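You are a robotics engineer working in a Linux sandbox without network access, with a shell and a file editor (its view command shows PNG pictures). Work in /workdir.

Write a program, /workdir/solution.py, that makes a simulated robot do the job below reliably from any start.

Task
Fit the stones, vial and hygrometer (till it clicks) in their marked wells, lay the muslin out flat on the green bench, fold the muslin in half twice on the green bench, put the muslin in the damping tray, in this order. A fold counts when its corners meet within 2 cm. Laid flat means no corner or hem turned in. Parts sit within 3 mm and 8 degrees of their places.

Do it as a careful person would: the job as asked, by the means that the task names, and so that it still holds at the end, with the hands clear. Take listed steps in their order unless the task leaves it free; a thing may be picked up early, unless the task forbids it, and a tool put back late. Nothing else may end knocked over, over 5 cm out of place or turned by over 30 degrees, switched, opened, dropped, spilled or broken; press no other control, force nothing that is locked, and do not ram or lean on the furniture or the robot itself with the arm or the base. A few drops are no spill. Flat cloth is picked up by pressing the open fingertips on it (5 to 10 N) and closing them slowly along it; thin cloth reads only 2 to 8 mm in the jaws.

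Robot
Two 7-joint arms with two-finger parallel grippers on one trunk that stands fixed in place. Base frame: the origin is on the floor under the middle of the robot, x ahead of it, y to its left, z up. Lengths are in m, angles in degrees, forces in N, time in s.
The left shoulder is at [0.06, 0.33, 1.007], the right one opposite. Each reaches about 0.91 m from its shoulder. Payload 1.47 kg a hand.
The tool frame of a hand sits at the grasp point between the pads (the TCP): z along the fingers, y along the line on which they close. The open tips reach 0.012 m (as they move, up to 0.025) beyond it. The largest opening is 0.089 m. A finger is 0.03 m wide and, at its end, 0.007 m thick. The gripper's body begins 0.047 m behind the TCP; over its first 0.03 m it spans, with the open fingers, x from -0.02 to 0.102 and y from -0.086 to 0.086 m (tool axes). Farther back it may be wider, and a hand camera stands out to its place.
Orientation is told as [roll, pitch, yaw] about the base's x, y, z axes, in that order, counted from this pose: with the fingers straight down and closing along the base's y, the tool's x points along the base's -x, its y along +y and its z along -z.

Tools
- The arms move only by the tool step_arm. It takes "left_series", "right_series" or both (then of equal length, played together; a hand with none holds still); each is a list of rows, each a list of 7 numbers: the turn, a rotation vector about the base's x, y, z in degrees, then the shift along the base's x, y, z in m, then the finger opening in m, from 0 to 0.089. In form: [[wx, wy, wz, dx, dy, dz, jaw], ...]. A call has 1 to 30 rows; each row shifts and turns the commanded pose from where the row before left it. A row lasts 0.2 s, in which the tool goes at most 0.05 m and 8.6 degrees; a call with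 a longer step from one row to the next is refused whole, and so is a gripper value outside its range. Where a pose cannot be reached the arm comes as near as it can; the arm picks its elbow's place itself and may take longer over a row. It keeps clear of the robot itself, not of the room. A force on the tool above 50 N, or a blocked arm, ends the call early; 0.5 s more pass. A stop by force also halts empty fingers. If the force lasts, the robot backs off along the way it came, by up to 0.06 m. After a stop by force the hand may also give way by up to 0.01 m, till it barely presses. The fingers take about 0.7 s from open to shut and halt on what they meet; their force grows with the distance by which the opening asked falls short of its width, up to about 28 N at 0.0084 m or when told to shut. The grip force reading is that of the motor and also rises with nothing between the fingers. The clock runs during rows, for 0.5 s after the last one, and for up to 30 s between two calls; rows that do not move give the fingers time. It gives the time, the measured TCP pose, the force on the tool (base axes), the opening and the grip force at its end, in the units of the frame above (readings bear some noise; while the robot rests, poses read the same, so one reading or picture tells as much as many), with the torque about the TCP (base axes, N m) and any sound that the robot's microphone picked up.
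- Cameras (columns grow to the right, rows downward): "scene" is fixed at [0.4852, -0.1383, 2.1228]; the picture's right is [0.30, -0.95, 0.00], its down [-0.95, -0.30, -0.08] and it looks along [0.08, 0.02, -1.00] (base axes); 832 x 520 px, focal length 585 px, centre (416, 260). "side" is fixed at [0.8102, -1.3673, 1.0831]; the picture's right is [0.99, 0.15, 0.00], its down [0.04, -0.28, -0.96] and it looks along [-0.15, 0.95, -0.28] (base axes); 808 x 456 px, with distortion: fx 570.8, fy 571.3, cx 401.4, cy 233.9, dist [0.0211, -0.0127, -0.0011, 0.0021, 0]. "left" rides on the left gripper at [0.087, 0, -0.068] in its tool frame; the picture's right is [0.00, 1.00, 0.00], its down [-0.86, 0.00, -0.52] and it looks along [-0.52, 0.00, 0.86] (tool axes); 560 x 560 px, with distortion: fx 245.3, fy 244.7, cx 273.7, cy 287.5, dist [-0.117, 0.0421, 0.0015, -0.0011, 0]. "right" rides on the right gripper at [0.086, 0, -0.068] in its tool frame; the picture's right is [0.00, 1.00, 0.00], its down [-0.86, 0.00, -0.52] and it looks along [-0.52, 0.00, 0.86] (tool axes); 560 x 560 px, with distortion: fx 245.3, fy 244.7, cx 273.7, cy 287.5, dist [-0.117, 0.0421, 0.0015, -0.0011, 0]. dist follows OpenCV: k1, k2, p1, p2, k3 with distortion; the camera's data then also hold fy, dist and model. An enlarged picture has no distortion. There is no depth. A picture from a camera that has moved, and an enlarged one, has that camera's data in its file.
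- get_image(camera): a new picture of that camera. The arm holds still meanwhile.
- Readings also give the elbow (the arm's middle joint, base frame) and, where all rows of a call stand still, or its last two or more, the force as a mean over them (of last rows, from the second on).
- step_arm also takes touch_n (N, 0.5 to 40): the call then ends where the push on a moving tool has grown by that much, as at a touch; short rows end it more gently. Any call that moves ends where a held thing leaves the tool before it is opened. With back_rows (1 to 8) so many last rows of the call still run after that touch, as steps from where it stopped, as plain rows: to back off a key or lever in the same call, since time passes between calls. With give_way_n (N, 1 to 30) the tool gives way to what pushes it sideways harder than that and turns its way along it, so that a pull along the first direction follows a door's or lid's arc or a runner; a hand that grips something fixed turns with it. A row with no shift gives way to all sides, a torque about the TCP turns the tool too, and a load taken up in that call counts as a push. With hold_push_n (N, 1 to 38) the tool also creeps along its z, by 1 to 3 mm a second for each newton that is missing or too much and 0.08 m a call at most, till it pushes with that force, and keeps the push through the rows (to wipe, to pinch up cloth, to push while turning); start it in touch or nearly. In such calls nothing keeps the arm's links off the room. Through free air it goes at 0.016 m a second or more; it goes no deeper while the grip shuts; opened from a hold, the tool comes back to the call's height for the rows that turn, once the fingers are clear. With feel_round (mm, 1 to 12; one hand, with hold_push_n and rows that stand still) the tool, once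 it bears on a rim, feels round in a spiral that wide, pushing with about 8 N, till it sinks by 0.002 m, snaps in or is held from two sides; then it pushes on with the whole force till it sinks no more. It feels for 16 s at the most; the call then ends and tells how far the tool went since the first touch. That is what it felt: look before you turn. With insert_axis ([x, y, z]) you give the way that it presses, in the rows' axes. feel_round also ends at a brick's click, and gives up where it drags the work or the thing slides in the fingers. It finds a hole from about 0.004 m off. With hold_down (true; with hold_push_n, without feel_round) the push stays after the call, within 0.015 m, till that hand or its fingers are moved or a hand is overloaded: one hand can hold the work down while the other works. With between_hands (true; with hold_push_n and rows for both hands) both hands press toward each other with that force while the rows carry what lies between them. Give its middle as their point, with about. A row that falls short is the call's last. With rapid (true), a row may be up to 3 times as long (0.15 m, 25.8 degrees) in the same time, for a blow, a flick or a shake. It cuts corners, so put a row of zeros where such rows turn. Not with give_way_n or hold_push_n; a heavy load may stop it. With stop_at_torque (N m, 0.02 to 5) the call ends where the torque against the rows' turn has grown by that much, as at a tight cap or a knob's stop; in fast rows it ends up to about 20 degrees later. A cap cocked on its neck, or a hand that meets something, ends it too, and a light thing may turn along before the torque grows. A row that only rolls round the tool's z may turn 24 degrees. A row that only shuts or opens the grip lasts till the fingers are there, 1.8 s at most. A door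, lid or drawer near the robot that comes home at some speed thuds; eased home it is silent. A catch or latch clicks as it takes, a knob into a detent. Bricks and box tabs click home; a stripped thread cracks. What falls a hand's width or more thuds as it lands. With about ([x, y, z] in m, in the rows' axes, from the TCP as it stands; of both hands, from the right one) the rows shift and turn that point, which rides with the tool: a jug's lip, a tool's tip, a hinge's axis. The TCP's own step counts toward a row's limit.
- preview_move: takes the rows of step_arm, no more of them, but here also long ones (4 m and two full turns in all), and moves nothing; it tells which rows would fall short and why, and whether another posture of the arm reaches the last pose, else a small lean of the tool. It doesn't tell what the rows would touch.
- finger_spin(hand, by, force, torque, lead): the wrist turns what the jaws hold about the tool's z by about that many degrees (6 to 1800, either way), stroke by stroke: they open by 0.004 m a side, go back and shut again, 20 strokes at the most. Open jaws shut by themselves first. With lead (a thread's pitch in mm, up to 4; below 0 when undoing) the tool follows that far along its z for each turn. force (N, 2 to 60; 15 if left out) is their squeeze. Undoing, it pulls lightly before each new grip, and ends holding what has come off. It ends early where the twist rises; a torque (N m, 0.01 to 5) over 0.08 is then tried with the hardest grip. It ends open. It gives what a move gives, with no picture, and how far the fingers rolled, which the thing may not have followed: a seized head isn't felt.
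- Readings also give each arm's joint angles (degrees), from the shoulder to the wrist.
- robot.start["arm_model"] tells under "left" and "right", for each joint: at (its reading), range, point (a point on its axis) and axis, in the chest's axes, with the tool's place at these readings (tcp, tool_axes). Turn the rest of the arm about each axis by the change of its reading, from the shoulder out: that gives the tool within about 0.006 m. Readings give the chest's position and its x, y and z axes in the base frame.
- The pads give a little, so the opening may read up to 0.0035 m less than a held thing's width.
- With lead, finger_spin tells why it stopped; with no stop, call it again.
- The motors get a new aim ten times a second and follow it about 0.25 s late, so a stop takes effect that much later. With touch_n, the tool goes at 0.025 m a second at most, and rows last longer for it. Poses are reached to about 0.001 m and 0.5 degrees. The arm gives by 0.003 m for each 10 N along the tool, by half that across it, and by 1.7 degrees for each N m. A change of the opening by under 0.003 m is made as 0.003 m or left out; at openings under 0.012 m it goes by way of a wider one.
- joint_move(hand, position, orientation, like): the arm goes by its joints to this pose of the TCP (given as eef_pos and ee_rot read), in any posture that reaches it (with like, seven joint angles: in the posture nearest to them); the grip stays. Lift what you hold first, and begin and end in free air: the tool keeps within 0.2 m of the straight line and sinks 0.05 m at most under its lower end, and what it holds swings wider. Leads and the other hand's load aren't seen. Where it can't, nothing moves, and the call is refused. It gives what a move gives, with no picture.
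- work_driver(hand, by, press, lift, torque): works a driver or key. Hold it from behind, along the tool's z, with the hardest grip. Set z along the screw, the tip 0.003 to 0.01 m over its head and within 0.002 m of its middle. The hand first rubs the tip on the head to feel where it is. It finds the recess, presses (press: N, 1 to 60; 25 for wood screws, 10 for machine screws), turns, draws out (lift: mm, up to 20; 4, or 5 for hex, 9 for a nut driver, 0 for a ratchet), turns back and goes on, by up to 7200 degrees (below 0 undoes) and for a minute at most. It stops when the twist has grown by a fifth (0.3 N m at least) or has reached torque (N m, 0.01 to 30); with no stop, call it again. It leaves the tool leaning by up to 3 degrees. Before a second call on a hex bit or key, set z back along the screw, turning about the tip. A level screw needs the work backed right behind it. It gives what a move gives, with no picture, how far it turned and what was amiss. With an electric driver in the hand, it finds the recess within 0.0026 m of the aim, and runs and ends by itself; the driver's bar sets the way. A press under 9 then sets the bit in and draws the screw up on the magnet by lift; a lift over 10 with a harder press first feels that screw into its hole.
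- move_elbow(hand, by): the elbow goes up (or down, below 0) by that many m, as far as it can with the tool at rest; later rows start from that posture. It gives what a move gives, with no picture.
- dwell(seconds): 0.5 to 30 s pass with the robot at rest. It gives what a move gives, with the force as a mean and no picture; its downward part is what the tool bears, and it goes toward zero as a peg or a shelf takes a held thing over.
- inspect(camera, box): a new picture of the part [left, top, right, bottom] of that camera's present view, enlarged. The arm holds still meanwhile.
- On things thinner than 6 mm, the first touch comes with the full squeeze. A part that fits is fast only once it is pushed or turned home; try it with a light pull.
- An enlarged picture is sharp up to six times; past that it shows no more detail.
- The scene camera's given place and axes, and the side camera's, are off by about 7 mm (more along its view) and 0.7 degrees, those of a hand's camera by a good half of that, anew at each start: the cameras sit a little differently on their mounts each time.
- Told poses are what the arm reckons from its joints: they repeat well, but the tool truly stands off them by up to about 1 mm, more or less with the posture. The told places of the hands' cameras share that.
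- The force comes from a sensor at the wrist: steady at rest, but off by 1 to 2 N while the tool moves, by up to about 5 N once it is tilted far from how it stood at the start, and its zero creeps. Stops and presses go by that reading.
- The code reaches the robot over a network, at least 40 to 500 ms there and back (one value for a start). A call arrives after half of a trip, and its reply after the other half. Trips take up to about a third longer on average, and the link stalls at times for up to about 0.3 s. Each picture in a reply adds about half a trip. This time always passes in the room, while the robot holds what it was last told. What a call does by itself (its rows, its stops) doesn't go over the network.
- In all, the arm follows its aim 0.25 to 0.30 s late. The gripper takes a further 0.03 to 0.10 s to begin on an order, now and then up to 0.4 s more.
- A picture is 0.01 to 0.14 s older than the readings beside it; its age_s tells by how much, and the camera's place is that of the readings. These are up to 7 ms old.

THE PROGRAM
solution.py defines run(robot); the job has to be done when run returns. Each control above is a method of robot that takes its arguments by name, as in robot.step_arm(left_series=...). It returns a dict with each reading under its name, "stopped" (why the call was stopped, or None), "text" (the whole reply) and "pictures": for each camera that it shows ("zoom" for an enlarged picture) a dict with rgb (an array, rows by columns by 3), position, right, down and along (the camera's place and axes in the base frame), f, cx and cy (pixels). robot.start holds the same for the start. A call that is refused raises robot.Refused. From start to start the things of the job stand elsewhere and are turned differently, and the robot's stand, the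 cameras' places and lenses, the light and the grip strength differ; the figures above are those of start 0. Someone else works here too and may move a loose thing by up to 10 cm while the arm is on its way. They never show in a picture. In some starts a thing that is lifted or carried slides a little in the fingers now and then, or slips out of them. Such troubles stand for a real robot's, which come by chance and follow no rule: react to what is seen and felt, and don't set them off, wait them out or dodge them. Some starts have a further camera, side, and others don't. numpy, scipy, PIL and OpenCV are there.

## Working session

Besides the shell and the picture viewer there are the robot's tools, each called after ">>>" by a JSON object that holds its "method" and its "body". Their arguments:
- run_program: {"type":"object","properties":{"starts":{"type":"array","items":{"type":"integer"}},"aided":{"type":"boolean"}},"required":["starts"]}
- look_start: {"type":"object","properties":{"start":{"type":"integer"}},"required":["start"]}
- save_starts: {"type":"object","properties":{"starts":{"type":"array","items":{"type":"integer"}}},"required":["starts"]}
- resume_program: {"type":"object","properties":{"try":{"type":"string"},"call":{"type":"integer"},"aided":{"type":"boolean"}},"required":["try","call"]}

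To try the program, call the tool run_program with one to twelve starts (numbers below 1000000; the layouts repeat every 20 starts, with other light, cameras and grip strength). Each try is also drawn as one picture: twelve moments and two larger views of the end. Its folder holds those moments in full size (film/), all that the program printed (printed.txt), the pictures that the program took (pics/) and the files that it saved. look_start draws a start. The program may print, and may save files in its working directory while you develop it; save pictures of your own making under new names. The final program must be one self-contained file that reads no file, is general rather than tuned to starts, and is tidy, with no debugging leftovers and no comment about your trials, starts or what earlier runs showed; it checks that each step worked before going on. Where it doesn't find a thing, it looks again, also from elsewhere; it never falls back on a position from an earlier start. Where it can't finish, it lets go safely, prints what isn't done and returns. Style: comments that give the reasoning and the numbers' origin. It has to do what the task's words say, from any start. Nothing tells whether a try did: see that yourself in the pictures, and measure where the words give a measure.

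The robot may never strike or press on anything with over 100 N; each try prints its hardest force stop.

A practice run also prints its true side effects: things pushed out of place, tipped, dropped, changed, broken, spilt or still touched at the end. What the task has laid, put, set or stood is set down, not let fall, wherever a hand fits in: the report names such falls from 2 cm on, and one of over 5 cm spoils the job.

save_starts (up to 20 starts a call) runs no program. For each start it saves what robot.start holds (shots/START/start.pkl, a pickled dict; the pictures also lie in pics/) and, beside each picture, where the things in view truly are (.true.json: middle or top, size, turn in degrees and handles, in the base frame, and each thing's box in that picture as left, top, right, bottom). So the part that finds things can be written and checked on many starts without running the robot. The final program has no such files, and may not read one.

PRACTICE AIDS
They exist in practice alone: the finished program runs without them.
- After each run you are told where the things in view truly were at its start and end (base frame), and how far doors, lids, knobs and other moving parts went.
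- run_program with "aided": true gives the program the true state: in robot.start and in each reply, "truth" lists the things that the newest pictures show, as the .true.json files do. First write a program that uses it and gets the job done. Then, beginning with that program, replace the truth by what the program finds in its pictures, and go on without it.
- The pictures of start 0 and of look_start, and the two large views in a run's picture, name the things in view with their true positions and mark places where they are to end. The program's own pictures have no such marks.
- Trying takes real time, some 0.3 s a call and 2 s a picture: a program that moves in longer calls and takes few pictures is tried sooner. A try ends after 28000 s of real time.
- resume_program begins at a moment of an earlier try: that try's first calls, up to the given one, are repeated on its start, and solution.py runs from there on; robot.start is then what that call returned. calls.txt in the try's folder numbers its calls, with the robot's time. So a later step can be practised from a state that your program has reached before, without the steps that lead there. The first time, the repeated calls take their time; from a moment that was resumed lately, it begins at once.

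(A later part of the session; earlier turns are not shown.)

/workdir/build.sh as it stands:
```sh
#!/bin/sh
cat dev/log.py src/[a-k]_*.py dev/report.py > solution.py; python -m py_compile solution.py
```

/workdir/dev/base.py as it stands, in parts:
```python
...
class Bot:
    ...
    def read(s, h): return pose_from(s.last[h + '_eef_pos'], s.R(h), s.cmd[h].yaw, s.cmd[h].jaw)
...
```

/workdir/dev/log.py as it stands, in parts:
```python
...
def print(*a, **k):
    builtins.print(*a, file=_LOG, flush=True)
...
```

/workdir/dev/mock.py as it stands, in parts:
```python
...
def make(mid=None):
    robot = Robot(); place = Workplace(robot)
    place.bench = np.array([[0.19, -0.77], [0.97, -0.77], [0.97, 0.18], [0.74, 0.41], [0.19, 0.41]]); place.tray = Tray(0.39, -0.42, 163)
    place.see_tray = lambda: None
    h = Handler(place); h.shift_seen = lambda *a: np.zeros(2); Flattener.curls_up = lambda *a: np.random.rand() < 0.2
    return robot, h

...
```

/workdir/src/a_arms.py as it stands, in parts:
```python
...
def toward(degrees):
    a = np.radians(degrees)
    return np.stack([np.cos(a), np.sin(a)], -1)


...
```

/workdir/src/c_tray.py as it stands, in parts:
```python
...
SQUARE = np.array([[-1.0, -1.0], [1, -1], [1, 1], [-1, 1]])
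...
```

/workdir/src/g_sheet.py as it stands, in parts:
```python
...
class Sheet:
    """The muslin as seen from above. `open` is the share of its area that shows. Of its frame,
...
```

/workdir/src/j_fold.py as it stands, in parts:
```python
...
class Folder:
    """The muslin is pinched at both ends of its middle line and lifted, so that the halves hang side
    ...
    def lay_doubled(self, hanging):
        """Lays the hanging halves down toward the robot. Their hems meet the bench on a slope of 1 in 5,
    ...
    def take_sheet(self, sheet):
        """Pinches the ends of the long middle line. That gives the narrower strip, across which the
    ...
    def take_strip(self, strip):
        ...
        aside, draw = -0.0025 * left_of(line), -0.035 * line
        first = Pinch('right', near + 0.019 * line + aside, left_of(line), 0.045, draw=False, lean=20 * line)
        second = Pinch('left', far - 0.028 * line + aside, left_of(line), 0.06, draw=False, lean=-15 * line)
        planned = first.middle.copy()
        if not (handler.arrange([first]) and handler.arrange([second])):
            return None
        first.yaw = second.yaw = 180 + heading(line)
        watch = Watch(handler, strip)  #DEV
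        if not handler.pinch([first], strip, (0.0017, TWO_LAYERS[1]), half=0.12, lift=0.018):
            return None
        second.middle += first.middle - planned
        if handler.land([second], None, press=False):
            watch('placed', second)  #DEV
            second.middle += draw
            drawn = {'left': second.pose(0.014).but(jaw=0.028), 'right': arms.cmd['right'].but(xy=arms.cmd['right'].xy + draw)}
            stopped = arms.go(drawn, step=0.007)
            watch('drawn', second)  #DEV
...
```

```bash
cd /workdir; cat src/h_cloth* ; cat dev/mock.py
```

```text
# ---------------------------------------------------------------- handling the muslin

PARKED = {'left': Pose([0.40, 0.50, 1.0], 180, jaw=OPEN), 'right': Pose([0.40, -0.50, 1.0], 180, jaw=OPEN)}
LET_GO_Z = 0.762                # the shut fingertips are then 7 mm over the bench


class Pinch:
    """Both fingertips land on the cloth, `jaw` apart about `middle`, and raise a pleat as they
    close. With `draw`, the finger that `way` points to stands still and the other comes to it."""

    def __init__(self, hand, middle, way, jaw, draw=True, lean=(0, 0)):
        self.hand, self.middle, self.way, self.jaw = hand, np.array(middle, float), unit(way), jaw
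        self.draw, self.lean, self.floor, self.yaw = draw, lean, BENCH_Z, None

    @property
    def pleat(self):
        return self.middle + self.draw * self.jaw / 2 * self.way

    def pose(self, above):
        """The fingertips so far above the cloth. The hand leans only about the line on which it
        closes, so that both tips come down together."""
        shoulder, across = SHOULDER[self.hand][:2], left_of(self.way)
        farthest = max(self.middle, self.pleat, key=lambda xy: length(xy - shoulder))
        across = across if across @ (farthest - shoulder) > 0 else -across
        pose = leaned(self.hand, Pose([*farthest, 0.76 + above], self.yaw or 0, self.lean, self.jaw), across, most=30)
        z = pose.axes[:, 2]
        tips = at_height(self.middle, self.floor + 0.002 + above + 0.015 * length(z[:2]))
        return pose.but(p=tips - tip_length(self.jaw) * z)

    def way_now(self, pose):
        return toward(heading(self.way) + pose.yaw - self.yaw)


def apart(a, b):
    """Distance between two convex outlines (or lines) that don't cross."""
    return min(-depth_in(one, p) for one, two in ((a, b), (b, a)) for p in two)


def footprint(xy, yaw):
    """What a gripper and its camera cover, seen from above."""
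    return xy + np.array([[0.04, -0.09], [0.04, 0.09], [-0.125, 0.09], [-0.125, -0.09]]) @ toward(np.array([yaw, yaw + 90]))


class Handler:
    """Sees, pinches, carries and lets go of the muslin. It is worked on between the tray and the
    bench's left edge, about the line y = middle."""

    def __init__(self, place):
        self.place, self.arms, self.eyes = place, place.arms, place.eyes
        # Nearer than 0.30 m the arms would meet the trunk.
        self.near = max(place.bench[:, 0].min() + 0.04, 0.30)
        # The vial stands as high as the gripper's body comes down, which reaches 0.125 m out.
        self.vial = place.tray.well(3)
        low, high = max(place.tray.outline(0.04)[:, 1].max(), self.vial[1] + 0.115), place.bench[:, 1].max() - 0.02
        self.middle, self.room = min((low + high) / 2, max(0.1, low + 0.21)), high - low
        self.expected, self.doubted, self.misses, self.holding = None, None, 0, []
        print('band', round(low, 3), round(high, 3), 'middle', round(self.middle, 3), 'near', round(self.near, 3))  #DEV

    def risen(self, hand, z):
        now = self.arms.cmd[hand]
        return leaned(hand, now.but(z=max(now.z, z)))

    def travel(self, goals):
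        """The hands rise and go to their goals. A hand without one makes room, unless it holds the cloth."""
        free = [hand for hand in HANDS if all(pinch.hand != hand for pinch in self.holding)]
        goals = {hand: goals.get(hand, [PARKED[hand]]) for hand in free}
        for _ in range(2):
            if not self.arms.go({hand: [self.risen(hand, 0.86)] + goals[hand] for hand in free}, step=0.048):
                return True
            self.arms.go({hand: self.risen(hand, 1.0) for hand in free})
            for hand in free:
                self.arms.unwind(hand)
        return False

    def look_at(self, hand, xy):
        """Takes the camera 0.5 m above xy, but no farther out than the arm can hold it upright."""
        out = xy - SHOULDER[hand][:2]
        camera = at_height(SHOULDER[hand][:2] + unit(out) * np.clip(length(out), 0.42, 0.56), BENCH_Z + 0.5)
        self.travel({hand: [self.eyes.pose_to_see(hand, camera, at_height(xy, BENCH_Z))]})
        for each in HANDS:
            self.arms.unwind(each)

    def blob(self, view, plan):
        found = plan.outlines(cloth_mask(self.place, plan, view)[0])
        return found[0] if found and area(found[0]) > 0.004 else None

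    def search(self):
        """Looks for the muslin in wide views, over one part of the bench after another."""
        plan = Map(self.place.bench.mean(0), 0.75, 0.003)
        for hand, x, y in (('left', 0.55, 0.25), ('right', 0.55, -0.05), ('left', 0.75, 0.1), ('right', 0.7, -0.4)):
            self.look_at(hand, np.array([x, y]))
            outline = self.blob(self.eyes.look(hand), plan)
            if outline is not None:
                return outline.mean(0)
        raise Failed('the muslin was not found on the bench')

    def look(self):
        """The muslin, seen whole. The right camera is the better measured one."""
        for _ in range(5):
            xy = self.search() if self.expected is None else self.expected
            hand = 'left' if xy[1] > self.middle + 0.1 else 'right'
            self.look_at(hand, xy)
            # This part of the picture is free of the fingers.
            view = self.eyes.look(hand, [100, 10, 450, 360])
            outline = self.blob(view, Map(xy, 0.4, 0.001))
            self.expected = None if outline is None else (outline.min(0) + outline.max(0)) / 2
            if outline is not None and view.holds(view.pixel(at_height(outline, CLOTH_Z)), 6).all():
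                sheet = Sheet(outline)
                report(self, view, sheet)  #DEV
                return sheet
            print('   look again')  #DEV
        raise Failed('the muslin could not be seen whole')

    def shift_seen(self, hand, sheet, xy, half):
        """How far the sheet lies off where it was seen, by a close look round xy; None if it has moved."""
        near, wide = Map(xy, half, 0.001), Map(xy, half + 0.02, 0.001)
        mask, shown = cloth_mask(self.place, near, self.eyes.zoom(hand, at_height(xy, CLOTH_Z), 1.2 * half))
        seen, known = (np.where(m, 1, -1).astype(np.float32) for m in (mask, wide.region(sheet.outline)))
        agree = cv2.matchTemplate(known, seen * shown, cv2.TM_CCORR) / max(shown.sum(), 1)
        shifts = 0.02 - 0.001 * np.indices(agree.shape)[::-1].reshape(2, -1).T
        # Along a straight hem any shift fits; the smallest is taken.
        best = np.argmax(agree.ravel() - 2 * length(shifts))
        print('   shift', hand, (shifts[best] * 1e3).round(), agree.ravel()[best].round(2))  #DEV
        return shifts[best] if agree.ravel()[best] > 0.75 and length(shifts[best]) < 0.017 else None

    def arrange(self, pinches, passing=0.12):
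        """Chooses the yaws. Returns whether the hands reach and keep clear of the tray and each other.
        Seen from above, the two arms' lines have to stay `passing` apart."""
        for pinch in pinches:
            pinch.floor = self.place.tray.floor_at(pinch.middle)
            room = depth_in(self.place.tray.outline(), pinch.middle)
            if (spare_reach(pinch.hand, pinch.pose(0.06)) < 0.018 or length(pinch.middle - self.vial) < 0.11
                    or abs(room) < 0.035 or pinch.floor == STRIP_Z or pinch.middle[0] < 0.25):
                return False
        if len(pinches) == 1:
            pinch, = pinches
            pinch.yaw = self.arms.wrist_yaw(pinch.hand, pinch.middle, heading(pinch.way) + 90,
                                            near=azimuth(pinch.hand, pinch.middle) + 180)
            return True
        left, right = pinches
        turn = wrap(90 - heading(left.pleat - right.pleat))
        if abs(turn) > 105 or apart(*(np.array([SHOULDER[p.hand][:2], p.pleat]) for p in pinches)) < passing:
            return False
        options = []
        for pinch, side in zip(pinches, (1, -1)):
            # The wrist has to hold the yaw here, and all along the way on which the cloth is laid.
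            later = [azimuth(pinch.hand, [x, self.middle + side * y]) - turn for x in (0.3, 0.75) for y in (0.08, 0.2)]
            stops = [azimuth(pinch.hand, pinch.middle), *later]
            yaws = heading(pinch.way) + 90 + 180 * np.arange(-2, 4)
            options.append(yaws[(yaws > max(stops) + 10) & (yaws < min(stops) + 350)])

        def room(yaws):
            return min(apart(footprint(left.pleat, yaws[0]), footprint(right.pleat, yaws[1])), 0.1)

        yaws = max(itertools.product(*options), key=lambda y: room(y) - 1e-5 * sum(abs(np.array(y) - 180)), default=None)
        if yaws is None or room(yaws) < 0.025:
            return False
        left.yaw, right.yaw = yaws
        return True

    def land(self, pinches, sheet, half=0.06, press=True):
        """Sets the fingertips on the cloth, or just over it. Returns False if it isn't where it was seen."""
        arms = self.arms
        if not self.travel({p.hand: [p.pose(0.14).but(jaw=OPEN), p.pose(0.06).but(jaw=OPEN)] for p in pinches}):
            return False
        for pinch in pinches if sheet else []:
            shift = self.shift_seen(pinch.hand, sheet, pinch.middle, half)
            if shift is not None:
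                pinch.middle += shift
            elif self.doubted is None or length(self.doubted - sheet.centre) > 0.01:
                # A tall heap looks different from near by. If it is seen here again, it has not moved.
                self.doubted = sheet.centre
                return False
        arms.go({p.hand: [p.pose(0.04), p.pose(0.012)] for p in pinches}, step=0.02)
        return not press or all(arms.touch_down(p.hand, p.pose(-0.01).z) for p in pinches)

    def shut(self, pinches, widths, lift, **push):
        """Closes the fingers slowly and lifts. Returns whether all hold; if not, all that is held is let go."""
        arms, paths = self.arms, {}
        for pinch in pinches:
            pose, drawn = arms.cmd[pinch.hand], pinch.pleat - pinch.middle
            jaws = [pose.jaw] * 3 + [*np.linspace(pose.jaw, 0.014, 7)[1:], 0, 0]
            paths[pinch.hand] = [pose.but(jaw=jaw, xy=pose.xy + (1 - jaw / pose.jaw) * drawn) for jaw in jaws]
        arms.play(paths, **push)
        arms.go({p.hand: arms.cmd[p.hand].but(z=arms.cmd[p.hand].z + lift) for p in pinches})
        print('   widths', [arms.width(p.hand) for p in pinches], [p.middle.round(3).tolist() for p in pinches], [round(p.yaw) for p in pinches])  #DEV
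        held = all(widths[0] < arms.width(p.hand) < widths[1] for p in pinches)
        self.misses, self.holding = 0 if held else self.misses + 1, self.holding + pinches
        if not held:
            self.let_go(smooth=True)
        return held

    def pinch(self, pinches, sheet, widths=(0.0013, OPEN), half=0.06, lift=0.03):
        """Picks the cloth up. A pleat of one layer reads 2 mm in the jaws, and one that reads less is about to slip."""
        more = self.misses % 3
        for pinch in pinches:
            # After a miss the fingers take in more cloth, farther from its edge.
            pinch.jaw += 0.01 * more
            pinch.middle += 0.009 * more * pinch.draw * pinch.way
        return self.land(pinches, sheet, half) and self.shut(pinches, widths, lift, hold_push_n=8 + more)

    def carry(self, stations, **options):
        """Moves through the stations (a pose for each hand). If the cloth slips from a hand or an
        arm is stopped, what is still held is set down in the middle. Returns whether all went well."""
        arms, pinches = self.arms, self.holding
        stopped = arms.go({p.hand: [leaned(p.hand, each[p.hand]) for each in stations] for p in pinches}, **options)
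        if not stopped and all(arms.width(p.hand) > 0.0005 for p in pinches):
            return True
        print('   LOST', stopped, [arms.width(p.hand) for p in pinches])  #DEV
        middle = np.mean([arms.cmd[p.hand].xy for p in pinches], 0)
        over = {p.hand: arms.cmd[p.hand].but(xy=arms.cmd[p.hand].xy - middle + [0.5, self.middle], lean=(0, 0),
                                             z=max(arms.cmd[p.hand].z, 1.0)) for p in pinches}
        arms.go({hand: [arms.cmd[hand].but(z=pose.z), leaned(hand, pose), leaned(hand, pose.but(z=0.78))]
                 for hand, pose in over.items()}, step=0.03)
        self.let_go()
        self.expected = None
        return False

    def let_go(self, smooth=False, then=None):
        """Opens as the pinch closed, backward. To smooth, the fingertips press meanwhile and so
        spread the pleat, whose crease would stay otherwise; `then` is a last stroke for each hand."""
        arms, paths, pinches, self.holding = self.arms, {}, self.holding, []
        if not pinches:
            return
        for pinch in pinches:
            if smooth:
                arms.touch_down(pinch.hand, pinch.floor + 0.015, force=2.5)
            pose = arms.cmd[pinch.hand]
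            back = -pinch.way_now(pose) * pinch.draw / 2
            path = [pose] * (2 if smooth else 0) + [pose.but(jaw=jaw, xy=pose.xy + jaw * back)
                                          for jaw in np.linspace(0.014, pinch.jaw + 0.004, 6)]
            if then:
                path += [path[-1].but(xy=path[-1].xy + part * then[pinch.hand]) for part in np.linspace(0.2, 1, 5)]
            paths[pinch.hand] = path
        arms.play(paths, **({'hold_push_n': 4} if smooth else {}))
        arms.go({p.hand: self.risen(p.hand, 0.82) for p in pinches}, step=0.02)
import os, sys, glob, pickle, traceback
src = open('solution.py').read(); os.makedirs('/tmp/mock', exist_ok=True)
runs = {r: [pickle.load(open(f'{r}/look{n}.pkl', 'rb'))['outline'] for n in range(1, 1 + len(glob.glob(r + '/look*.pkl')))] for r in sorted(glob.glob(sys.argv[1]))}
start = pickle.load(open('shots/7/start.pkl', 'rb')); os.chdir('/tmp/mock')
exec(src)
import builtins
SKIP, INSET, BACK, STOW = 0.008, 0.014, False, 0.005
class Robot:
    class Refused(Exception): pass
    def __init__(s):
        s.start = start; s.r = dict(start); s.t = 0; s.short = []
    def step_arm(s, touch_n=None, hold_push_n=None, **series):
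        r = dict(s.r, stopped=None, text='')
        for k, rows in series.items():
            h = k.split('_')[0]; p = np.array(r[h + '_eef_pos']); R = Rotation.from_euler('xyz', r[h + '_ee_rot'], degrees=True)
            assert len(rows) <= 30
            for n, row in enumerate(rows):
                assert length(row[3:6]) <= 0.05 and length(row[:3]) <= 8.6 and np.isfinite(row).all(), row
                p = p + row[3:6]; R = Rotation.from_rotvec(row[:3], degrees=True) * R
                q = Pose.from_axes(p, R.as_matrix() @ FINGERS_DOWN, 0, 0)
                if spare_reach(h, q) < 0.003: s.short.append((h, p.round(2), q.lean.round(), round(spare_reach(h, q), 3)))
                r[h + '_width'] = max(row[6], 0.004)
                if touch_n and (p[2] < 0.756 or (len(series) == 2 and n == 6)): r['stopped'] = 'touch'; break
            r[h + '_eef_pos'] = p; r[h + '_ee_rot'] = R.as_euler('xyz', degrees=True)
        s.r = r; return r
Q = np.array([0.47, 0.1]) + 0.087 * SQUARE
def make(mid=None):
    robot = Robot(); place = Workplace(robot)
    place.bench = np.array([[0.19, -0.77], [0.97, -0.77], [0.97, 0.18], [0.74, 0.41], [0.19, 0.41]]); place.tray = Tray(0.39, -0.42, 163)
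    place.see_tray = lambda: None
    h = Handler(place); h.shift_seen = lambda *a: np.zeros(2); Flattener.curls_up = lambda *a: np.random.rand() < 0.2
    return robot, h

for DEEP in (0,):
  for name, outlines in runs.items():
    robot, h = make(); f = Flattener(h); seq = iter(outlines); out = []
    def look():
        out.append(' '.join(NOTES) + ('!%d' % len(robot.short) if robot.short else '')); NOTES.clear(); robot.short.clear()
        s = Sheet(next(seq)); h.look_at('right', s.centre); out.append('%.2f' % s.open); return s
    h.look = look
    try:
        sheet = f.run()
        F = Folder(h); F.halved = lambda *a, **k: True; out.append('FLAT'); h.look = lambda: Sheet(np.array([p for a, b in zip(Q, np.roll(Q, -1, 0)) for p in np.linspace(a, b, 170)])); out.append(str(F.stow(h.look())) + str(robot.short)); f.unfold(F.tail)
    except Failed: pass
    except Exception: builtins.print(traceback.format_exc())
    builtins.print(name[-3:], ' '.join(out))
```

```bash
cd /workdir; cat src/i_flatten*
```

```text
# ---------------------------------------------------------------- laying the muslin out

PATIENCE = 4800                 # seconds, after which the muslin is given up
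PATIENCE = 1400  #DEV


def hem_pinch(hand, sheet, corner, way, inward, deeper=0.0):
    """Along the hem that runs from the corner that way, the fingers' edge flush with it and the outer
    pad 8 mm from the other hem. This pleat can be spread flat again, and tucks no hem under."""
    way = unit(way)
    inward = left_of(way) * np.sign(cross(way, inward))
    along, across = (sheet.outline - corner) @ way, (sheet.outline - corner) @ inward
    hem = np.median(np.r_[0, across[(abs(along - 0.033) < 0.02) & (abs(across) < 0.04)]]) + deeper
    side = np.median(np.r_[0, along[(abs(across - hem - 0.016) < 0.008) & (abs(along) < 0.06)]])
    return Pinch(hand, corner + (side + 0.029) * way + (hem + 0.013) * inward, way, 0.042)


def hem_pinches(sheet, left, right, deeper=0.0):
    return [hem_pinch('left', sheet, left, right - left, sheet.centre - left, deeper),
            hem_pinch('right', sheet, right, left - right, sheet.centre - right, deeper)]


def tip_pinch(hand, sheet, tip, partner):
    """A clean corner is taken by the hem that leads toward the partner, any other tip along its middle."""
    if tip.score > 0.45:
        return hem_pinch(hand, sheet, tip.p, *sorted(tip.hems, key=lambda hem: hem @ (tip.p - partner)))
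    return Pinch(hand, tip.p + 0.043 * tip.inward, tip.inward, 0.05)


class Flattener:
    """Hung from two points and dragged onto the bench, the muslin shows its true corners at the
    trailing end. Once two neighbouring corners are held, it comes down flat."""

    def __init__(self, handler):
        self.handler, self.arms, self.random = handler, handler.arms, np.random.default_rng(0)
        self.quartered = 0
        self.remember(np.zeros(2), [])

    def remember(self, ahead, ends, turned_over=False):
        """The way of the last drag, and the tips that were held: their places and how they were trusted."""
        self.ahead, self.ends, self.turned_over = ahead, ends, turned_over
        self.wiped, self.curled = [], None

    def earlier(self, tip):
        return [trust for xy, trust in self.ends if length(xy - tip.p) < 0.09]

    def gaps_wiped(self, corner):
        """The corner's gap before each wipe that it has had since the muslin was laid."""
        return [gap for xy, gap in self.wiped if length(xy - corner) < 0.1]

    def trust(self, sheet, tip):
        """How likely the tip is a true corner: by its shape, and because it was held as one or hung lowest."""
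        lowest = self.ahead.any() and ((tip.p - sheet.outline) @ self.ahead).max() < 0.02 and tip.angle < 130
        return tip.score + (1 - tip.score) * max(0.5 * lowest, 0.6 * max(self.earlier(tip), default=0))

    def drag_out(self, sheet, merit):
        """One hand lifts the muslin clear by the tip of most merit that it reaches, and drags it out
        aslant, into reach of both hands."""
        handler, arms = self.handler, self.arms
        tips = sorted(sheet.corners, key=merit, reverse=True)
        options = [(tip_pinch(hand, sheet, tip, sheet.centre), tip.score) for hand in HANDS for tip in tips]
        options += [(Pinch(hand, sheet.outline.mean(0), way, 0.04), 0) for hand in HANDS for way in np.eye(2)]
        pinch, trust = next((option for option in options if handler.arrange([option[0]])), (None, 0))
        if pinch is None:
            raise Failed('the muslin is out of reach')
        if not handler.pinch([pinch], sheet):
            return
        hand, held = pinch.hand, arms.cmd[pinch.hand]
        side = 1 if hand == 'left' else -1
        first = np.array([handler.near + 0.09, handler.middle - side * 0.17])
        last = np.array([handler.near + 0.34, handler.middle + side * 0.19])
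        yaw = np.clip(held.yaw, azimuth(hand, last) + 60, azimuth(hand, last) + 300)
        top, end = Pose([*first, 1.22], yaw), Pose([*last, LET_GO_Z + 0.003], yaw)
        # Out of the tray it goes straight up, so as not to sweep over the vial.
        lifted = held.but(z=1.15 if pinch.floor == BAY_Z else 0.88)
        self.remember(np.zeros(2), [])
        if handler.carry([{hand: lifted}, {hand: top}], rest=2) and handler.carry([{hand: end}], step=0.035):
            handler.let_go(smooth=pinch.draw and trust > 0.45)
            handler.expected = (first + last) / 2
            self.remember(unit(last - first), [(last, trust)])
        note('one')  #DEV

    def lay(self, pinches, sheet, trusts, on_hem, turn_over=False):
        """Hangs the muslin from both hands, draws it taut and lays it down."""
        handler, arms = self.handler, self.arms
        if not handler.pinch(pinches, sheet):
            return
        held = {hand: arms.cmd[hand] for hand in HANDS}
        line = held['left'].xy - held['right'].xy
        upper_face_stays = 1 if cross(line, sheet.outline.mean(0) - held['right'].xy) > 0 else -1
        ahead = np.array([-upper_face_stays if turn_over else upper_face_stays, 0.0])
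        turn = wrap(90 - heading(line))

        def station(xy, z, span, part=1.0):
            half = toward(heading(line) + part * turn) * span / 2
            return {hand: leaned(hand, Pose([*(xy + side * half), z], held[hand].yaw + part * turn), way=(1, 0))
                    for hand, side in zip(HANDS, (1, -1))}

        taken, here, slack = held['right'].xy + line / 2, np.array([0.5, handler.middle]), length(line) - 0.012
        self.remember(np.zeros(2), [])
        rising = [station(taken + part * (here - taken), 0.85 + 0.28 * part, slack, part) for part in (0.33, 0.67, 1)]
        if not handler.carry([{hand: held[hand].but(z=0.85) for hand in HANDS}] + rising):
            return
        arms.go(station(here, 1.13, max(slack, min(0.42, handler.room - 0.04))), step=0.005, touch_n=2.5)
        span = length(arms.cmd['left'].xy - arms.cmd['right'].xy) - 0.006
        print('   span', round(span, 3), [arms.width(h) for h in HANDS])  #DEV
        # Held by a hem, the muslin hangs by its other side; the pleats take 0.1 m of the held one.
        touch = BENCH_Z - 0.004 + SIDES[int(span + 0.1 < SIDES.mean())] - 0.03 * turn_over
        # The lower hem meets the bench on a shallow slope, so that it trails and no corner buckles
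        # under. The way is 0.43 m long, so that its end drags the whole cloth straight.
        start = np.array([0.30 if ahead[0] > 0 else min(handler.near + 0.49, 0.785), handler.middle])
        way = [(0, touch + 0.012), (0.13, touch - 0.018), (0.37, 0.80), (0.42, 0.778), (0.43, LET_GO_Z + 0.012 * turn_over)]
        if (handler.carry([station(start, 1.13, span)], rest=2)
                and handler.carry([station(start + x * ahead, z, span) for x, z in way], step=0.03)):
            ends = [(arms.cmd[hand].xy + [0, side * 0.04], trust) for hand, side, trust in zip(HANDS, (1, -1), trusts)]
            strokes = {hand: 0.01 * ahead + [0, side * 0.015] for hand, side in zip(HANDS, (1, -1))}
            handler.let_go(smooth=on_hem and not turn_over, then=strokes if on_hem and not turn_over else None)
            handler.expected = start + 0.25 * ahead
            self.remember(ahead, ends, turn_over)
        note('flip' if turn_over else 'quart' if on_hem and abs(turn) > 60 else 'hem' if on_hem else 'rough', '>' if ahead[0] > 0 else '<')  #DEV

    def lay_by_tips(self, sheet):
        """Lays the muslin by the two tips most likely to be neighbouring corners, if the hands reach any."""
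        options = []
        for a, b in itertools.permutations(sheet.corners, 2):
            distance, way = length(b.p - a.p), unit(b.p - a.p)
            if distance < 0.2 or way[1] > 0.25:
                continue
            inward = left_of(way) * np.sign(cross(way, sheet.centre - a.p))
            on_hem = (sheet.open > 0.55 and 0.27 < distance < 0.37
                      and min(a.inward @ unit(inward + way), b.inward @ unit(inward - way)) > 0.88)
            trusts = [self.trust(sheet, a), self.trust(sheet, b)]
            # Tips farther apart than a side is long are the ends of a diagonal, and would give a triangle.
            # The same two tips as before would give the same shape.
            score = (sum(trusts) + 2 * np.prod(trusts) * np.exp(-((distance - 0.33) / 0.04) ** 2) + 0.4 * on_hem
                     - (distance > 0.365) - bool(self.earlier(a) and self.earlier(b))
                     + min(distance, 0.3) - 0.2 * way[1] + self.random.normal(0, 0.05))
            pinches = (hem_pinches(sheet, a.p, b.p) if on_hem
                       else [tip_pinch('left', sheet, a, b.p), tip_pinch('right', sheet, b, a.p)])
            options.append((score, pinches, trusts, on_hem))
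        for _, pinches, trusts, on_hem in sorted(options, key=lambda option: -option[0]):
            if self.handler.arrange(pinches):
                print('   trusts', np.round(trusts, 2))  #DEV
                self.lay(pinches, sheet, trusts, on_hem)
                return True
        return False

    def trailing_first(self, sheet):
        """The indices of the frame's corners, in the order of the last drag."""
        return np.argsort(sheet.frame @ (self.ahead if self.ahead.any() else [1, 0]))

    def lay_by_hem(self, sheet, mends):
        """Lays the nearly flat muslin anew. What is turned in at the hem that hangs lowest falls half
        open, and comes down flat if it was on top. If it was underneath, the muslin has to be turned
        over; that leaves the held hem folded back, so the other one is held next."""
        order = self.trailing_first(sheet)
        trailing, leading, beside = order[:2], order[2:], np.argsort(sheet.frame[:, 1])[:2]
        near, right, far, left = middles_of(sheet)
        depth, width = length(far - near), length(left - right)
        short = depth + width < SIDES.sum() - 0.012
        plans = [(trailing, False), (leading, False)]
        if not self.turned_over:
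            if sheet.turned_in[trailing].any() or short and not sheet.turned_in.any() and mends % 2:
                plans.insert(0, (leading, True))
            elif any(sheet.turned_in[index] and self.gaps_wiped(sheet.frame[index]) for index in leading):
                # What a wipe has not opened lies underneath.
                plans.insert(0, (trailing, True))
            # A side hem hangs lowest only after a quarter turn.
            if short and width < min(depth + 0.015, 0.345) and mends - self.quartered > 2:
                plans.insert(0, (beside, False))
        for ends, turn_over in plans:
            corners = sorted(sheet.frame[ends], key=lambda p: -p[0] if ends is beside else -p[1])
            pinches = hem_pinches(sheet, *corners, deeper=0.03 * turn_over)
            if self.handler.arrange(pinches):
                self.quartered = mends if ends is beside else self.quartered
                self.lay(pinches, sheet, [1, 1], True, turn_over)
                return True
            print('   NOHEM', ends is beside, turn_over)  #DEV
        return False

    def stroke(self, sheet, start, inward, moves):
        """Sets the inner fingertip down at `start` and presses through the moves: how far that finger
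        has come outward, the opening, and the tilt in degrees. Tilted below 0 the hand bears on the
        inner fingertip alone, above 0 on the outer one. Returns the hand, if it has done so."""
        handler, arms = self.handler, self.arms
        _, first_jaw, first_tilt = moves[0]
        for hand in HANDS if start[1] > handler.middle - 0.05 else HANDS[::-1]:
            pinch = Pinch(hand, start - first_jaw / 2 * inward, inward, first_jaw, lean=first_tilt * inward)
            if handler.arrange([pinch]):
                if not handler.land([pinch], sheet, half=0.08):
                    return None
                pose = arms.cmd[hand]
                arms.play({hand: [pose] + [pose.but(jaw=jaw, xy=pose.xy - (slid + (jaw - first_jaw) / 2) * inward,
                                                    lean=pose.lean + (tilt - first_tilt) * inward)
                                           for slid, jaw, tilt in moves]}, hold_push_n=8)
                arms.go({hand: handler.risen(hand, 0.86)}, step=0.025)
                return hand
        return None

    def wipe(self, sheet, index, press=False):
        """One fingertip holds the cloth down while the other skims outward over a corner and opens
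        what is folded onto it. To press, the hand rocks onto the outer fingertip every 8 mm, which
        drives out the ripples."""
        corner = sheet.frame[index]
        hems = np.array([unit(sheet.frame[k] - corner) for k in (index - 1, index - 3)])
        tip = sheet.outline[np.argmin(length(sheet.outline - corner))]
        inward = unit(hems.sum(0) if press else np.maximum(hems @ (tip - corner), 0.001) @ hems)
        self.wiped.append((corner, sheet.gaps[index]))
        moves = [(0, jaw, tilt) for jaw in (0, *np.linspace(0.012, 0.08, 10))
                 for tilt in ((-1, 2, 2, -1, -1) if press and 0.04 < jaw < 0.07 else (-1,))]
        note('P' if press else 'w', '%s%s' % ('nf'[int(corner[0] > sheet.centre[0])], 'rl'[int(corner[1] > sheet.centre[1])]))  #DEV
        return self.stroke(sheet, corner + 0.012 * hems.sum(0) + 0.058 * inward, inward, moves)

    def curls_up(self, hand, corner, inward):
        """Whether the corner's tip stands over 5 mm high, by two close pictures from 0.09 m apart, or
        leans back so that its last 8 mm cover twice the area of a right angle's."""
        arms, plan, seen = self.arms, Map(corner, 0.06, 0.0005), []
        pose = arms.cmd[hand].but(xy=corner + 0.03 * inward, z=0.86, lean=(0, 0), jaw=OPEN)
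        for aside in (0, 0.09):
            arms.go({hand: leaned(hand, pose.but(xy=pose.xy + aside * toward(pose.yaw)))})
            view = self.handler.eyes.zoom(hand, at_height(corner, CLOTH_Z), 0.07)
            cloth = plan.places[cloth_mask(self.handler.place, plan, view)[0]]
            if not len(cloth):
                return False
            depth = cloth @ inward - np.min(cloth @ inward)
            tip = cloth[depth < 0.001].mean(0)
            seen.append((tip, (view.at[:2] - tip) / (view.at[2] - CLOTH_Z), np.sum(depth < 0.008) * (plan.cell / 0.008) ** 2))
        (first, slope, blunt), (second, slope_2, blunt_2) = seen
        height = (second - first) @ (slope - slope_2) / length(slope - slope_2) ** 2
        print('   tip h%.0f blunt %.2f %.2f' % (height * 1e3, blunt, blunt_2), true_tip(self.handler, corner, second + height * slope_2))  #DEV
        return height > 0.005 or max(blunt, blunt_2) > 2

    def iron(self, sheet, index):
        """Presses the ripples out toward the corner. Returns whether it curls up afterwards."""
        hand, corner = self.wipe(sheet, index, press=True), sheet.frame[index]
        return bool(hand) and self.curls_up(hand, corner, unit(sheet.centre - corner))

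    def bend_back(self, sheet, index):
        """A crease that curls a corner up yields only if it is bent the other way. So the outer
        fingertip smooths the corner down and holds its last 5 mm, while the inner one comes to
        24 mm from it, pushes up a pleat between them and draws it flat again."""
        corner, wide, span = sheet.frame[index], 0.052, 0.024
        inward = unit(sheet.centre - corner)
        held = [(wide, 2), (wide, 5), (wide, 8), *((jaw, 8) for jaw in np.linspace(wide, span, 4)), (span, 4), (span, 0)]
        held += [(jaw, 0) for jaw in (span, (span + 0.012) / 2, 0.012, 0, 0, 0.014, (span + 0.014) / 2, span)]
        moves = [(0, jaw, -2) for jaw in np.linspace(0.024, wide, 5)] + [(wide - jaw, jaw, tilt) for jaw, tilt in held]
        note('T')  #DEV
        self.stroke(sheet, corner + (wide + 0.005) * inward, inward, moves)

    def straighten(self, sheet, corner):
        """Bends a curled corner back and irons it, up to three times. Each time it creeps 24 mm outward."""
        for _ in range(3):
            if depth_in(self.handler.place.bench, sheet.frame[sheet.nearest(corner)]) < 0.035:
                return
            self.bend_back(sheet, sheet.nearest(corner))
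            sheet = self.handler.look()
            if not self.iron(sheet, sheet.nearest(corner)):
                return
            sheet = self.handler.look()

    def touch_up(self, sheet):
        """Wipes over the worst corner that looks drawn in, as long as that helps."""
        for index in np.argsort(-sheet.gaps - sheet.turned_in):
            corner, gap = sheet.frame[index], sheet.gaps[index]
            in_vain = any(before < gap + 0.003 for before in self.gaps_wiped(corner))
            if (gap > 0.008 or sheet.turned_in[index]) and not in_vain and self.wipe(sheet, index):
                return True
        return False

    def unfold(self, tail):
        """A folded muslin opens only if it is lifted by a true corner; these lie toward `tail`.
        One that is still open is laid anew, which brings it back into easy reach."""
        sheet = self.handler.look()
        self.remember(np.zeros(2), [])
        if sheet.open < 0.8 or not self.lay_by_hem(sheet, mends=0):
            self.drag_out(sheet, lambda tip: tip.p @ tail)

    def run(self):
        """Works till the muslin lies flat, and returns it as seen then."""
        best, stalls, mends, self.quartered = 0.0, 0, 0, -2
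        while self.arms.reply['time'] < PATIENCE:
            sheet = self.handler.look()
            if self.curled is None and sheet.rippled:
                self.wiped = []
                self.curled = [corner for index, corner in enumerate(sheet.frame) if self.iron(sheet, index)]
                continue
            if self.curled and sheet.shortfall < 0.018 and sheet.dent < 0.012:
                self.straighten(sheet, self.curled.pop())
                continue
            if self.curled is not None and sheet.flat:
                return sheet
            nearly = sheet.open > 0.92 and max(sheet.gaps.max(), sheet.shortfall) < 0.038 and sheet.dent < 0.016
            if nearly and self.touch_up(sheet):
                continue
            hem_trails = self.turned_over and sheet.open > 0.55
            if hem_trails and not self.wiped:
                # What lay underneath is on top now, and is wiped open before the fingers clamp it.
                for index in self.trailing_first(sheet)[:2]:
                    self.wipe(sheet, index)
                continue
            if (sheet.open > 0.8 or hem_trails) and self.lay_by_hem(sheet, mends):
                best, stalls, mends = 0.0, 0, mends + 1
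                continue
            stalls = 0 if sheet.open > best + 0.04 else stalls + 1
            best = max(best, sheet.open)
            if stalls >= 3 or not self.lay_by_tips(sheet):
                # Where laying gains nothing, one hand shakes the folds up anew.
                self.drag_out(sheet, lambda tip: self.trust(sheet, tip) + self.random.normal(0, 0.15))
                best, stalls = 0.0, 0
        raise Failed('the muslin would not lie flat')
```

```bash
cd /workdir; sed -i 's/(0.0017, TWO_LAYERS\[1\])/(0.0015, TWO_LAYERS[1])/' src/j_fold.py; grep -n "0.0015, TWO" src/j_fold.py; ./build.sh; timeout 200 python dev/mock.py 'runs/055*' 2>&1 | cut -c1-260 | grep -v '^   ' | tail -60
```

```text
80:        if not handler.pinch([first], strip, (0.0015, TWO_LAYERS[1]), half=0.12, lift=0.018):
Traceback (most recent call last):
  File "/workdir/dev/mock.py", line 42, in <module>
  File "<string>", line 1525, in run
  File "/workdir/dev/mock.py", line 39, in look
StopIteration

364  0.16 one 0.28 one 0.33 rough>!2 0.44 rough> 0.53 rough< 0.50 rough< 0.63 quart> 0.91 flip< 0.76 wfl wfr 0.76 hem> 0.99 Pnr Pfr Pfl Pnl 1.01 T 0.53 Pfl 0.53 T 0.50 Pfl 0.54 T 0.91 Pfl 0.96 quart> 1.00 Pnl Pnr Pfr Pfl 0.52 rough< 0.27 one 0.27 one 0.36 roug
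Traceback (most recent call last):
  File "/workdir/dev/mock.py", line 42, in <module>
  File "<string>", line 1525, in run
  File "/workdir/dev/mock.py", line 39, in look
StopIteration

365  0.20 one 0.23 rough> 0.54 rough< 0.47 rough> 0.71 hem> 0.86 flip< 0.71 wfl wfr 0.72 hem> 0.99 Pnr Pfr Pfl Pnl 1.00 T 0.51 Pnr 0.48 rough< 0.48 rough> 0.45 rough< 0.49 one 0.49 rough< 0.51 rough> 0.38 rough< 0.53 one 0.65 quart< 0.65 quart< 0.89 quart> 0.7
Traceback (most recent call last):
  File "/workdir/dev/mock.py", line 42, in <module>
  File "<string>", line 1525, in run
  File "/workdir/dev/mock.py", line 39, in look
StopIteration

366  0.18 one 0.31 rough< 0.54 rough> 0.90 flip< 0.90 wfl wfr 0.60 hem> 0.60 hem> 0.96 wfl 0.97 wnl 0.98 flip> 0.74 wnl wnr 0.74 hem< 0.96 Pnr Pfr Pfl Pnl 0.97 hem> 1.01 Pnl Pnr Pfr Pfl 1.01 T!1 1.00 Pfl 1.02 T 0.52 Pnl 0.26 T 0.25 Pfl
367  0.16 one 0.34 rough> 0.41 rough< 0.80 quart< 1.00 Pnl Pnr Pfr Pfl 1.00 FLAT False[]
Traceback (most recent call last):
  File "/workdir/dev/mock.py", line 42, in <module>
  File "<string>", line 1525, in run
  File "/workdir/dev/mock.py", line 39, in look
StopIteration

368 tray one 0.18 one 0.31 rough> 0.36 rough< 0.47 one 0.45 rough> 0.56 hem< 0.57 quart< 0.92 wfr 0.92 wnr 0.93 wfr 0.94 flip< 0.72 wfr wfl 0.73 hem> 0.73 hem> 0.95 Pnl Pnr Pfr Pfl 0.96 hem< 0.74 hem> 0.74 hem> 0.95 Pnr Pfr Pfl Pnl 0.97 T 0.50 Pnl 0.50 T 0.52 
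Traceback (most recent call last):
  File "/workdir/dev/mock.py", line 42, in <module>
  File "<string>", line 1525, in run
  File "/workdir/dev/mock.py", line 39, in look
StopIteration

369  0.20 one 0.32 rough< 0.32 rough< 0.65 hem> 1.02 Pnl Pnr Pfr Pfl 1.02 T 0.52 Pfl 0.27 rough> 0.25 
Traceback (most recent call last):
  File "/workdir/dev/mock.py", line 42, in <module>
  File "<string>", line 1525, in run
  File "/workdir/dev/mock.py", line 39, in look
StopIteration

370  0.17 one 0.33 rough< 0.34 rough< 0.31 rough> 0.31 one 0.27 rough> 0.26 rough< 0.55 rough> 0.89 hem< 0.93 quart> 0.99 Pnl Pnr Pfr Pfl 0.99 T!10 0.51 Pfl 0.27 rough> 0.25 one
371  0.22 one 0.42 rough< 0.40 rough> 0.42 rough< 0.43 one 0.30 rough> 0.59 hem< 0.83 flip> 0.54 rough< 0.38 rough> 0.63 hem> 0.95 wfr 0.96 wnr 0.99 wfl 0.98 wnr 0.98 Pnr Pfr Pfl Pnl 0.99 FLAT False[]
372 tray one 0.19 one 0.33 rough< 0.39 rough< 0.39 rough< 0.42 rough> 0.71 quart< 0.93 wfl 0.93 hem< 0.98 Pnl Pnr Pfr Pfl 1.00 FLAT False[]
373 tray one 0.16 one 0.32 rough> 0.44 rough< 0.58 quart> 0.99 Pnl Pnr Pfr Pfl!14 0.99 FLAT False[]
374 tray one 0.20 one 0.32 rough< 0.78 quart> 0.93 wfl 0.93 wfr 0.93 wnr 0.97 flip< 0.74 wfl wfr 0.74 hem> 1.00 wnl 1.01 wnl 1.00 flip< 0.73 wfl wfr 0.74 hem> 0.96 wfr 0.96 wfl 0.96 wnr 0.97 wnl 0.97 flip< 0.75 wfr wfl 0.74 hem> 1.00 wnl 1.01 Pnl Pnr Pfr Pfl 1
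375 tray one 0.19 one 0.26 rough> 0.40 rough< 0.55 quart> 0.99 Pnl Pnr Pfr Pfl 0.99 T 0.52 Pnr 0.52 rough< 0.42 rough> 0.34 one 0.74 quart< 0.87 flip> 0.63 wnr wnl 0.65 hem< 0.80 hem< 0.79 hem< 1.00 Pnl Pnr Pfr Pfl 1.01 FLAT False[]
```

```bash
cd /workdir; cat src/g_sheet.py; grep -h "widths" runs/055_start365/printed.txt | tail -20
```

```text
# ---------------------------------------------------------------- seeing the muslin

SIDES = np.array([0.331, 0.353])        # the muslin's two sides
CLOTH_Z = BENCH_Z + 0.002


def evenly(outline, step=0.001):
    """The outline, smoothed, running anticlockwise, with a point each millimetre."""
    line = ndimage.gaussian_filter1d(outline, 1.2, axis=0, mode='wrap')
    if np.sum(cross(line, np.roll(line, -1, 0))) < 0:
        line = line[::-1]
    line = np.vstack([line, line[:1]])
    way = np.r_[0, np.cumsum(length(np.diff(line, axis=0)))]
    return np.stack([np.interp(np.arange(0, way[-1], step), way, values) for values in line.T], -1)


def cloth_mask(place, plan, view):
    """Where the view shows the muslin, and where it could. The muslin looks 0.25 warmer than the
    bench. So do the floor and the parts, which are left out, and the tray, which is 0.14 less yellow."""
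    tray = place.tray
    z = CLOTH_Z + 0.01 * (tray.floor_at(plan.places.mean((0, 1))) == BAY_Z)
    warm, yellow, shown = plan.tints(view, z, 1.2, shade=1.3)
    shown &= ndimage.binary_erosion(plan.region(place.bench), iterations=int(0.006 / plan.cell))
    shown &= ~plan.region(tray.xy([0, WELL_V] + [0.135, 0.052] * SQUARE))
    mask = (shown & (warm > 0.12) & ((yellow > 0) | ~plan.region(tray.outline(0.03)))).astype(np.uint8)
    return cv2.morphologyEx(mask, cv2.MORPH_OPEN, np.ones((3, 3), np.uint8)) > 0, shown


class Corner:
    """A tip of the muslin's outline. `hems` point from it along the outline, backward and forward.
    The score is 1 for a sharp right angle between long straight hems, and less for a fold's end."""

    def __init__(self, outline, index):
        self.index, self.p, count = index, outline[index], len(outline)
        self.hems, middles, straight = [], [], []
        for way in (-1, 1):
            near = outline[(index + way * np.arange(4, 32)) % count]
            middles.append(near.mean(0))
            hem = np.linalg.svd(near - middles[-1])[2][0]
            self.hems.append(hem * np.sign(hem @ (middles[-1] - self.p)))
            runs = (outline[(index + way * np.arange(3, k)) % count] for k in range(20, 90, 10))
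            straight.append(sum(abs(cross(r - r[0], unit(r[-1] - r[0]))).max() < 0.0015 + 4e-5 * len(r) for r in runs))
        back, forth = self.hems
        self.angle = np.degrees(np.arccos(np.clip(back @ forth, -1, 1)))
        apex = middles[0] + back * cross(middles[1] - middles[0], forth) / (cross(back, forth) + 1e-9)
        self.blunt = length(outline[(index + np.arange(-8, 9)) % count] - apex).min()
        self.score = (np.exp(-((self.angle - 90) / 18) ** 2 - (max(self.blunt - 0.002, 0) / 0.003) ** 2)
                      * (0.45 + 0.55 * min(straight) / 7))
        self.inward = unit(outline[(index + np.arange(-45, 46)) % count].mean(0) - self.p)


def corners_of(outline):
    """The places where the outline turns left by more than 22 degrees within 14 mm."""
    before, after = outline - np.roll(outline, 14, 0), np.roll(outline, -14, 0) - outline
    turn = np.degrees(np.arctan2(cross(before, after), np.sum(before * after, 1)))
    peaks = (turn == ndimage.maximum_filter1d(turn, 41, mode='wrap')) & (turn > 22)
    return [Corner(outline, index) for index in np.flatnonzero(peaks)]


def frame_of(outline):
    """The four points, anticlockwise, where the straight lines through the outline's sides meet."""
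    box = cv2.boxPoints(cv2.minAreaRect(outline.astype(np.float32))).astype(float)
    box = box if cross(box[1] - box[0], box[2] - box[1]) > 0 else box[::-1]
    lines = []
    for start, end, opposite in zip(box, np.roll(box, -1, 0), np.roll(box, 1, 0)):
        way = unit(end - start)
        along, inward = (outline - start) @ way, (outline - start) @ left_of(way)
        side = (abs(along / length(end - start) - 0.5) < 0.36) & (inward < length(opposite - start) / 2)
        if side.sum() < 10:
            return box
        slope, offset = np.polyfit(along[side], inward[side], 1)
        lines.append((start + offset * left_of(way), way + slope * left_of(way)))
    return np.array([p + u * cross(q - p, v) / cross(u, v) for (p, u), (q, v) in zip(lines[-1:] + lines, lines)])


class Sheet:
    """The muslin as seen from above. `open` is the share of its area that shows. Of its frame,
    `gaps` tell how far the cloth stays short of each corner, `skews` how far its tip there is off
    a right angle, `dent` how far a side strays from its line, and `size` the lengths of the two
    short and the two long sides."""

    def __init__(self, outline):
        self.outline = evenly(outline)
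        self.open = area(self.outline) / SIDES.prod()
        self.corners, self.frame = corners_of(self.outline), frame_of(self.outline)
        self.centre = (self.outline.min(0) + self.outline.max(0)) / 2
        self.gaps = np.array([max(-depth_in(self.outline, p), 0) for p in self.frame])
        self.skews = np.array([min((abs(c.angle - 90) for c in self.corners if length(c.p - p) < 0.03), default=90)
                               for p in self.frame])
        self.dent = max((abs(depth_in(self.frame, p)) for p in self.outline[::3]
                         if length(self.frame - p).min() > 0.04), default=1.0)
        sides = length(np.roll(self.frame, -1, 0) - self.frame)
        self.size = np.array(sorted((sides[0::2], sides[1::2]), key=sum))

    @property
    def shortfall(self):
        return (SIDES - self.size.T).max()

    @property
    def turned_in(self):
        """For each corner: even the smallest tip that can be tucked in blunts it by over 20 degrees."""
        return (self.gaps > 0.012) | (self.skews > 19)

    def nearest(self, corner):
        return int(np.argmin(length(self.frame - corner)))

    @property
    def rippled(self):
        """All four corners show, and the rest may be no more than ripples that draw the hems in."""
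        return self.skews.max() <= 19 and self.gaps.max() < 0.018 and self.dent < 0.016 and self.shortfall < 0.028

    @property
    def flat(self):
        """Ripples take up to 13 mm off a side; a hem that is turned in takes more."""
        return not self.turned_in.any() and self.dent <= 0.01 and self.shortfall <= 0.0135


def middles_of(sheet):
    """The middles of the sheet's near, right, far and left side."""
    middles = (sheet.frame + np.roll(sheet.frame, -1, 0)) / 2
    return np.roll(middles, -np.argmin(middles[:, 0]), 0)
```

```bash
cd /workdir; cat > dev/mock2.py <<'E'
import sys
s = open('dev/mock.py').read().split('for DEEP in')[0]
sys.argv = ['x', 'runs/none*']
exec(s)
def rect(c, size, a):
    Q = np.array(c) + (SQUARE * np.array(size) / 2) @ toward(np.array([a, a + 90]))
    return Sheet(np.array([p for a, b in zip(Q, np.roll(Q, -1, 0)) for p in np.linspace(a, b, 300)]))
for cx in (0.46, 0.52, 0.56, 0.60):
  for cy in (0.0, 0.1, 0.14):
    for a in (-6, 0, 6):
      for size in ((0.353, 0.331), (0.331, 0.353)):
        robot, h = make(); F = Folder(h)
        sheet = rect((cx, cy), size, a)
        h.look = lambda: rect((0.50, 0.1), (0.166, 0.353), 0)
        try:
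            hang = F.take_sheet(sheet)
            out = hang and F.lay_doubled(hang)
            builtins.print(cx, cy, a, size, hang, out is not None, robot.short[:1], len(robot.short))
        except Exception: builtins.print(traceback.format_exc())
E
python dev/mock2.py 2>&1 | grep -v '^   ' | cut -c1-200 | head -90
```

```text
0.46 0.0 -6 (0.353, 0.331) 0.1655 True [] 0
0.46 0.0 -6 (0.331, 0.353) 0.1655 True [] 0
0.46 0.0 0 (0.353, 0.331) 0.1655 True [] 0
0.46 0.0 0 (0.331, 0.353) 0.1655 True [] 0
0.46 0.0 6 (0.353, 0.331) 0.1655 True [] 0
0.46 0.0 6 (0.331, 0.353) 0.1655 True [] 0
0.46 0.1 -6 (0.353, 0.331) 0.1655 True [] 0
0.46 0.1 -6 (0.331, 0.353) 0.1655 True [] 0
0.46 0.1 0 (0.353, 0.331) 0.1655 True [] 0
0.46 0.1 0 (0.331, 0.353) 0.1655 True [] 0
0.46 0.1 6 (0.353, 0.331) 0.1655 True [] 0
0.46 0.1 6 (0.331, 0.353) 0.1655 True [] 0
0.46 0.14 -6 (0.353, 0.331) 0.1655 True [] 0
0.46 0.14 -6 (0.331, 0.353) 0.1655 True [] 0
0.46 0.14 0 (0.353, 0.331) 0.1655 True [] 0
0.46 0.14 0 (0.331, 0.353) 0.1655 True [] 0
0.46 0.14 6 (0.353, 0.331) 0.1655 True [] 0
0.46 0.14 6 (0.331, 0.353) 0.1655 True [] 0
0.52 0.0 -6 (0.353, 0.331) 0.1655 True [] 0
0.52 0.0 -6 (0.331, 0.353) 0.1655 True [] 0
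0.52 0.0 0 (0.353, 0.331) 0.1655 True [] 0
0.52 0.0 0 (0.331, 0.353) 0.1655 True [] 0
0.52 0.0 6 (0.353, 0.331) 0.1655 True [] 0
0.52 0.0 6 (0.331, 0.353) 0.1655 True [] 0
0.52 0.1 -6 (0.353, 0.331) 0.1655 True [] 0
0.52 0.1 -6 (0.331, 0.353) 0.1655 True [] 0
0.52 0.1 0 (0.353, 0.331) 0.1655 True [] 0
0.52 0.1 0 (0.331, 0.353) 0.1655 True [] 0
0.52 0.1 6 (0.353, 0.331) 0.1655 True [] 0
0.52 0.1 6 (0.331, 0.353) 0.1655 True [] 0
0.52 0.14 -6 (0.353, 0.331) 0.1655 True [] 0
0.52 0.14 -6 (0.331, 0.353) 0.1655 True [] 0
0.52 0.14 0 (0.353, 0.331) 0.1655 True [] 0
0.52 0.14 0 (0.331, 0.353) 0.1655 True [] 0
0.52 0.14 6 (0.353, 0.331) 0.1655 True [] 0
0.52 0.14 6 (0.331, 0.353) 0.1655 True [] 0
0.56 0.0 -6 (0.353, 0.331) 0.1655 True [] 0
0.56 0.0 -6 (0.331, 0.353) 0.1655 True [] 0
0.56 0.0 0 (0.353, 0.331) 0.1655 True [] 0
0.56 0.0 0 (0.331, 0.353) 0.1655 True [] 0
0.56 0.0 6 (0.353, 0.331) 0.1655 True [] 0
0.56 0.0 6 (0.331, 0.353) 0.1655 True [] 0
0.56 0.1 -6 (0.353, 0.331) 0.1655 True [] 0
0.56 0.1 -6 (0.331, 0.353) 0.1655 True [] 0
0.56 0.1 0 (0.353, 0.331) 0.1655 True [] 0
0.56 0.1 0 (0.331, 0.353) 0.1655 True [] 0
0.56 0.1 6 (0.353, 0.331) 0.1655 True [] 0
0.56 0.1 6 (0.331, 0.353) 0.1655 True [] 0
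0.56 0.14 -6 (0.353, 0.331) 0.1655 True [] 0
0.56 0.14 -6 (0.331, 0.353) 0.1655 True [] 0
0.56 0.14 0 (0.353, 0.331) 0.1655 True [] 0
0.56 0.14 0 (0.331, 0.353) 0.1655 True [] 0
0.56 0.14 6 (0.353, 0.331) 0.1655 True [] 0
0.56 0.14 6 (0.331, 0.353) 0.1655 True [] 0
0.6 0.0 -6 (0.353, 0.331) 0.1655 True [] 0
0.6 0.0 -6 (0.331, 0.353) 0.1655 True [] 0
0.6 0.0 0 (0.353, 0.331) 0.1655 True [] 0
0.6 0.0 0 (0.331, 0.353) 0.1655 True [] 0
0.6 0.0 6 (0.353, 0.331) 0.1655 True [] 0
0.6 0.0 6 (0.331, 0.353) 0.1655 True [] 0
0.6 0.1 -6 (0.353, 0.331) 0.1655 True [] 0
0.6 0.1 -6 (0.331, 0.353) 0.1655 True [] 0
0.6 0.1 0 (0.353, 0.331) 0.1655 True [] 0
0.6 0.1 0 (0.331, 0.353) 0.1655 True [] 0
0.6 0.1 6 (0.353, 0.331) 0.1655 True [] 0
0.6 0.1 6 (0.331, 0.353) 0.1655 True [] 0
0.6 0.14 -6 (0.353, 0.331) None False [] 0
0.6 0.14 -6 (0.331, 0.353) 0.1655 True [] 0
0.6 0.14 0 (0.353, 0.331) 0.1655 True [] 0
0.6 0.14 0 (0.331, 0.353) 0.1655 True [] 0
0.6 0.14 6 (0.353, 0.331) 0.1655 True [] 0
0.6 0.14 6 (0.331, 0.353) 0.1655 True [] 0
```

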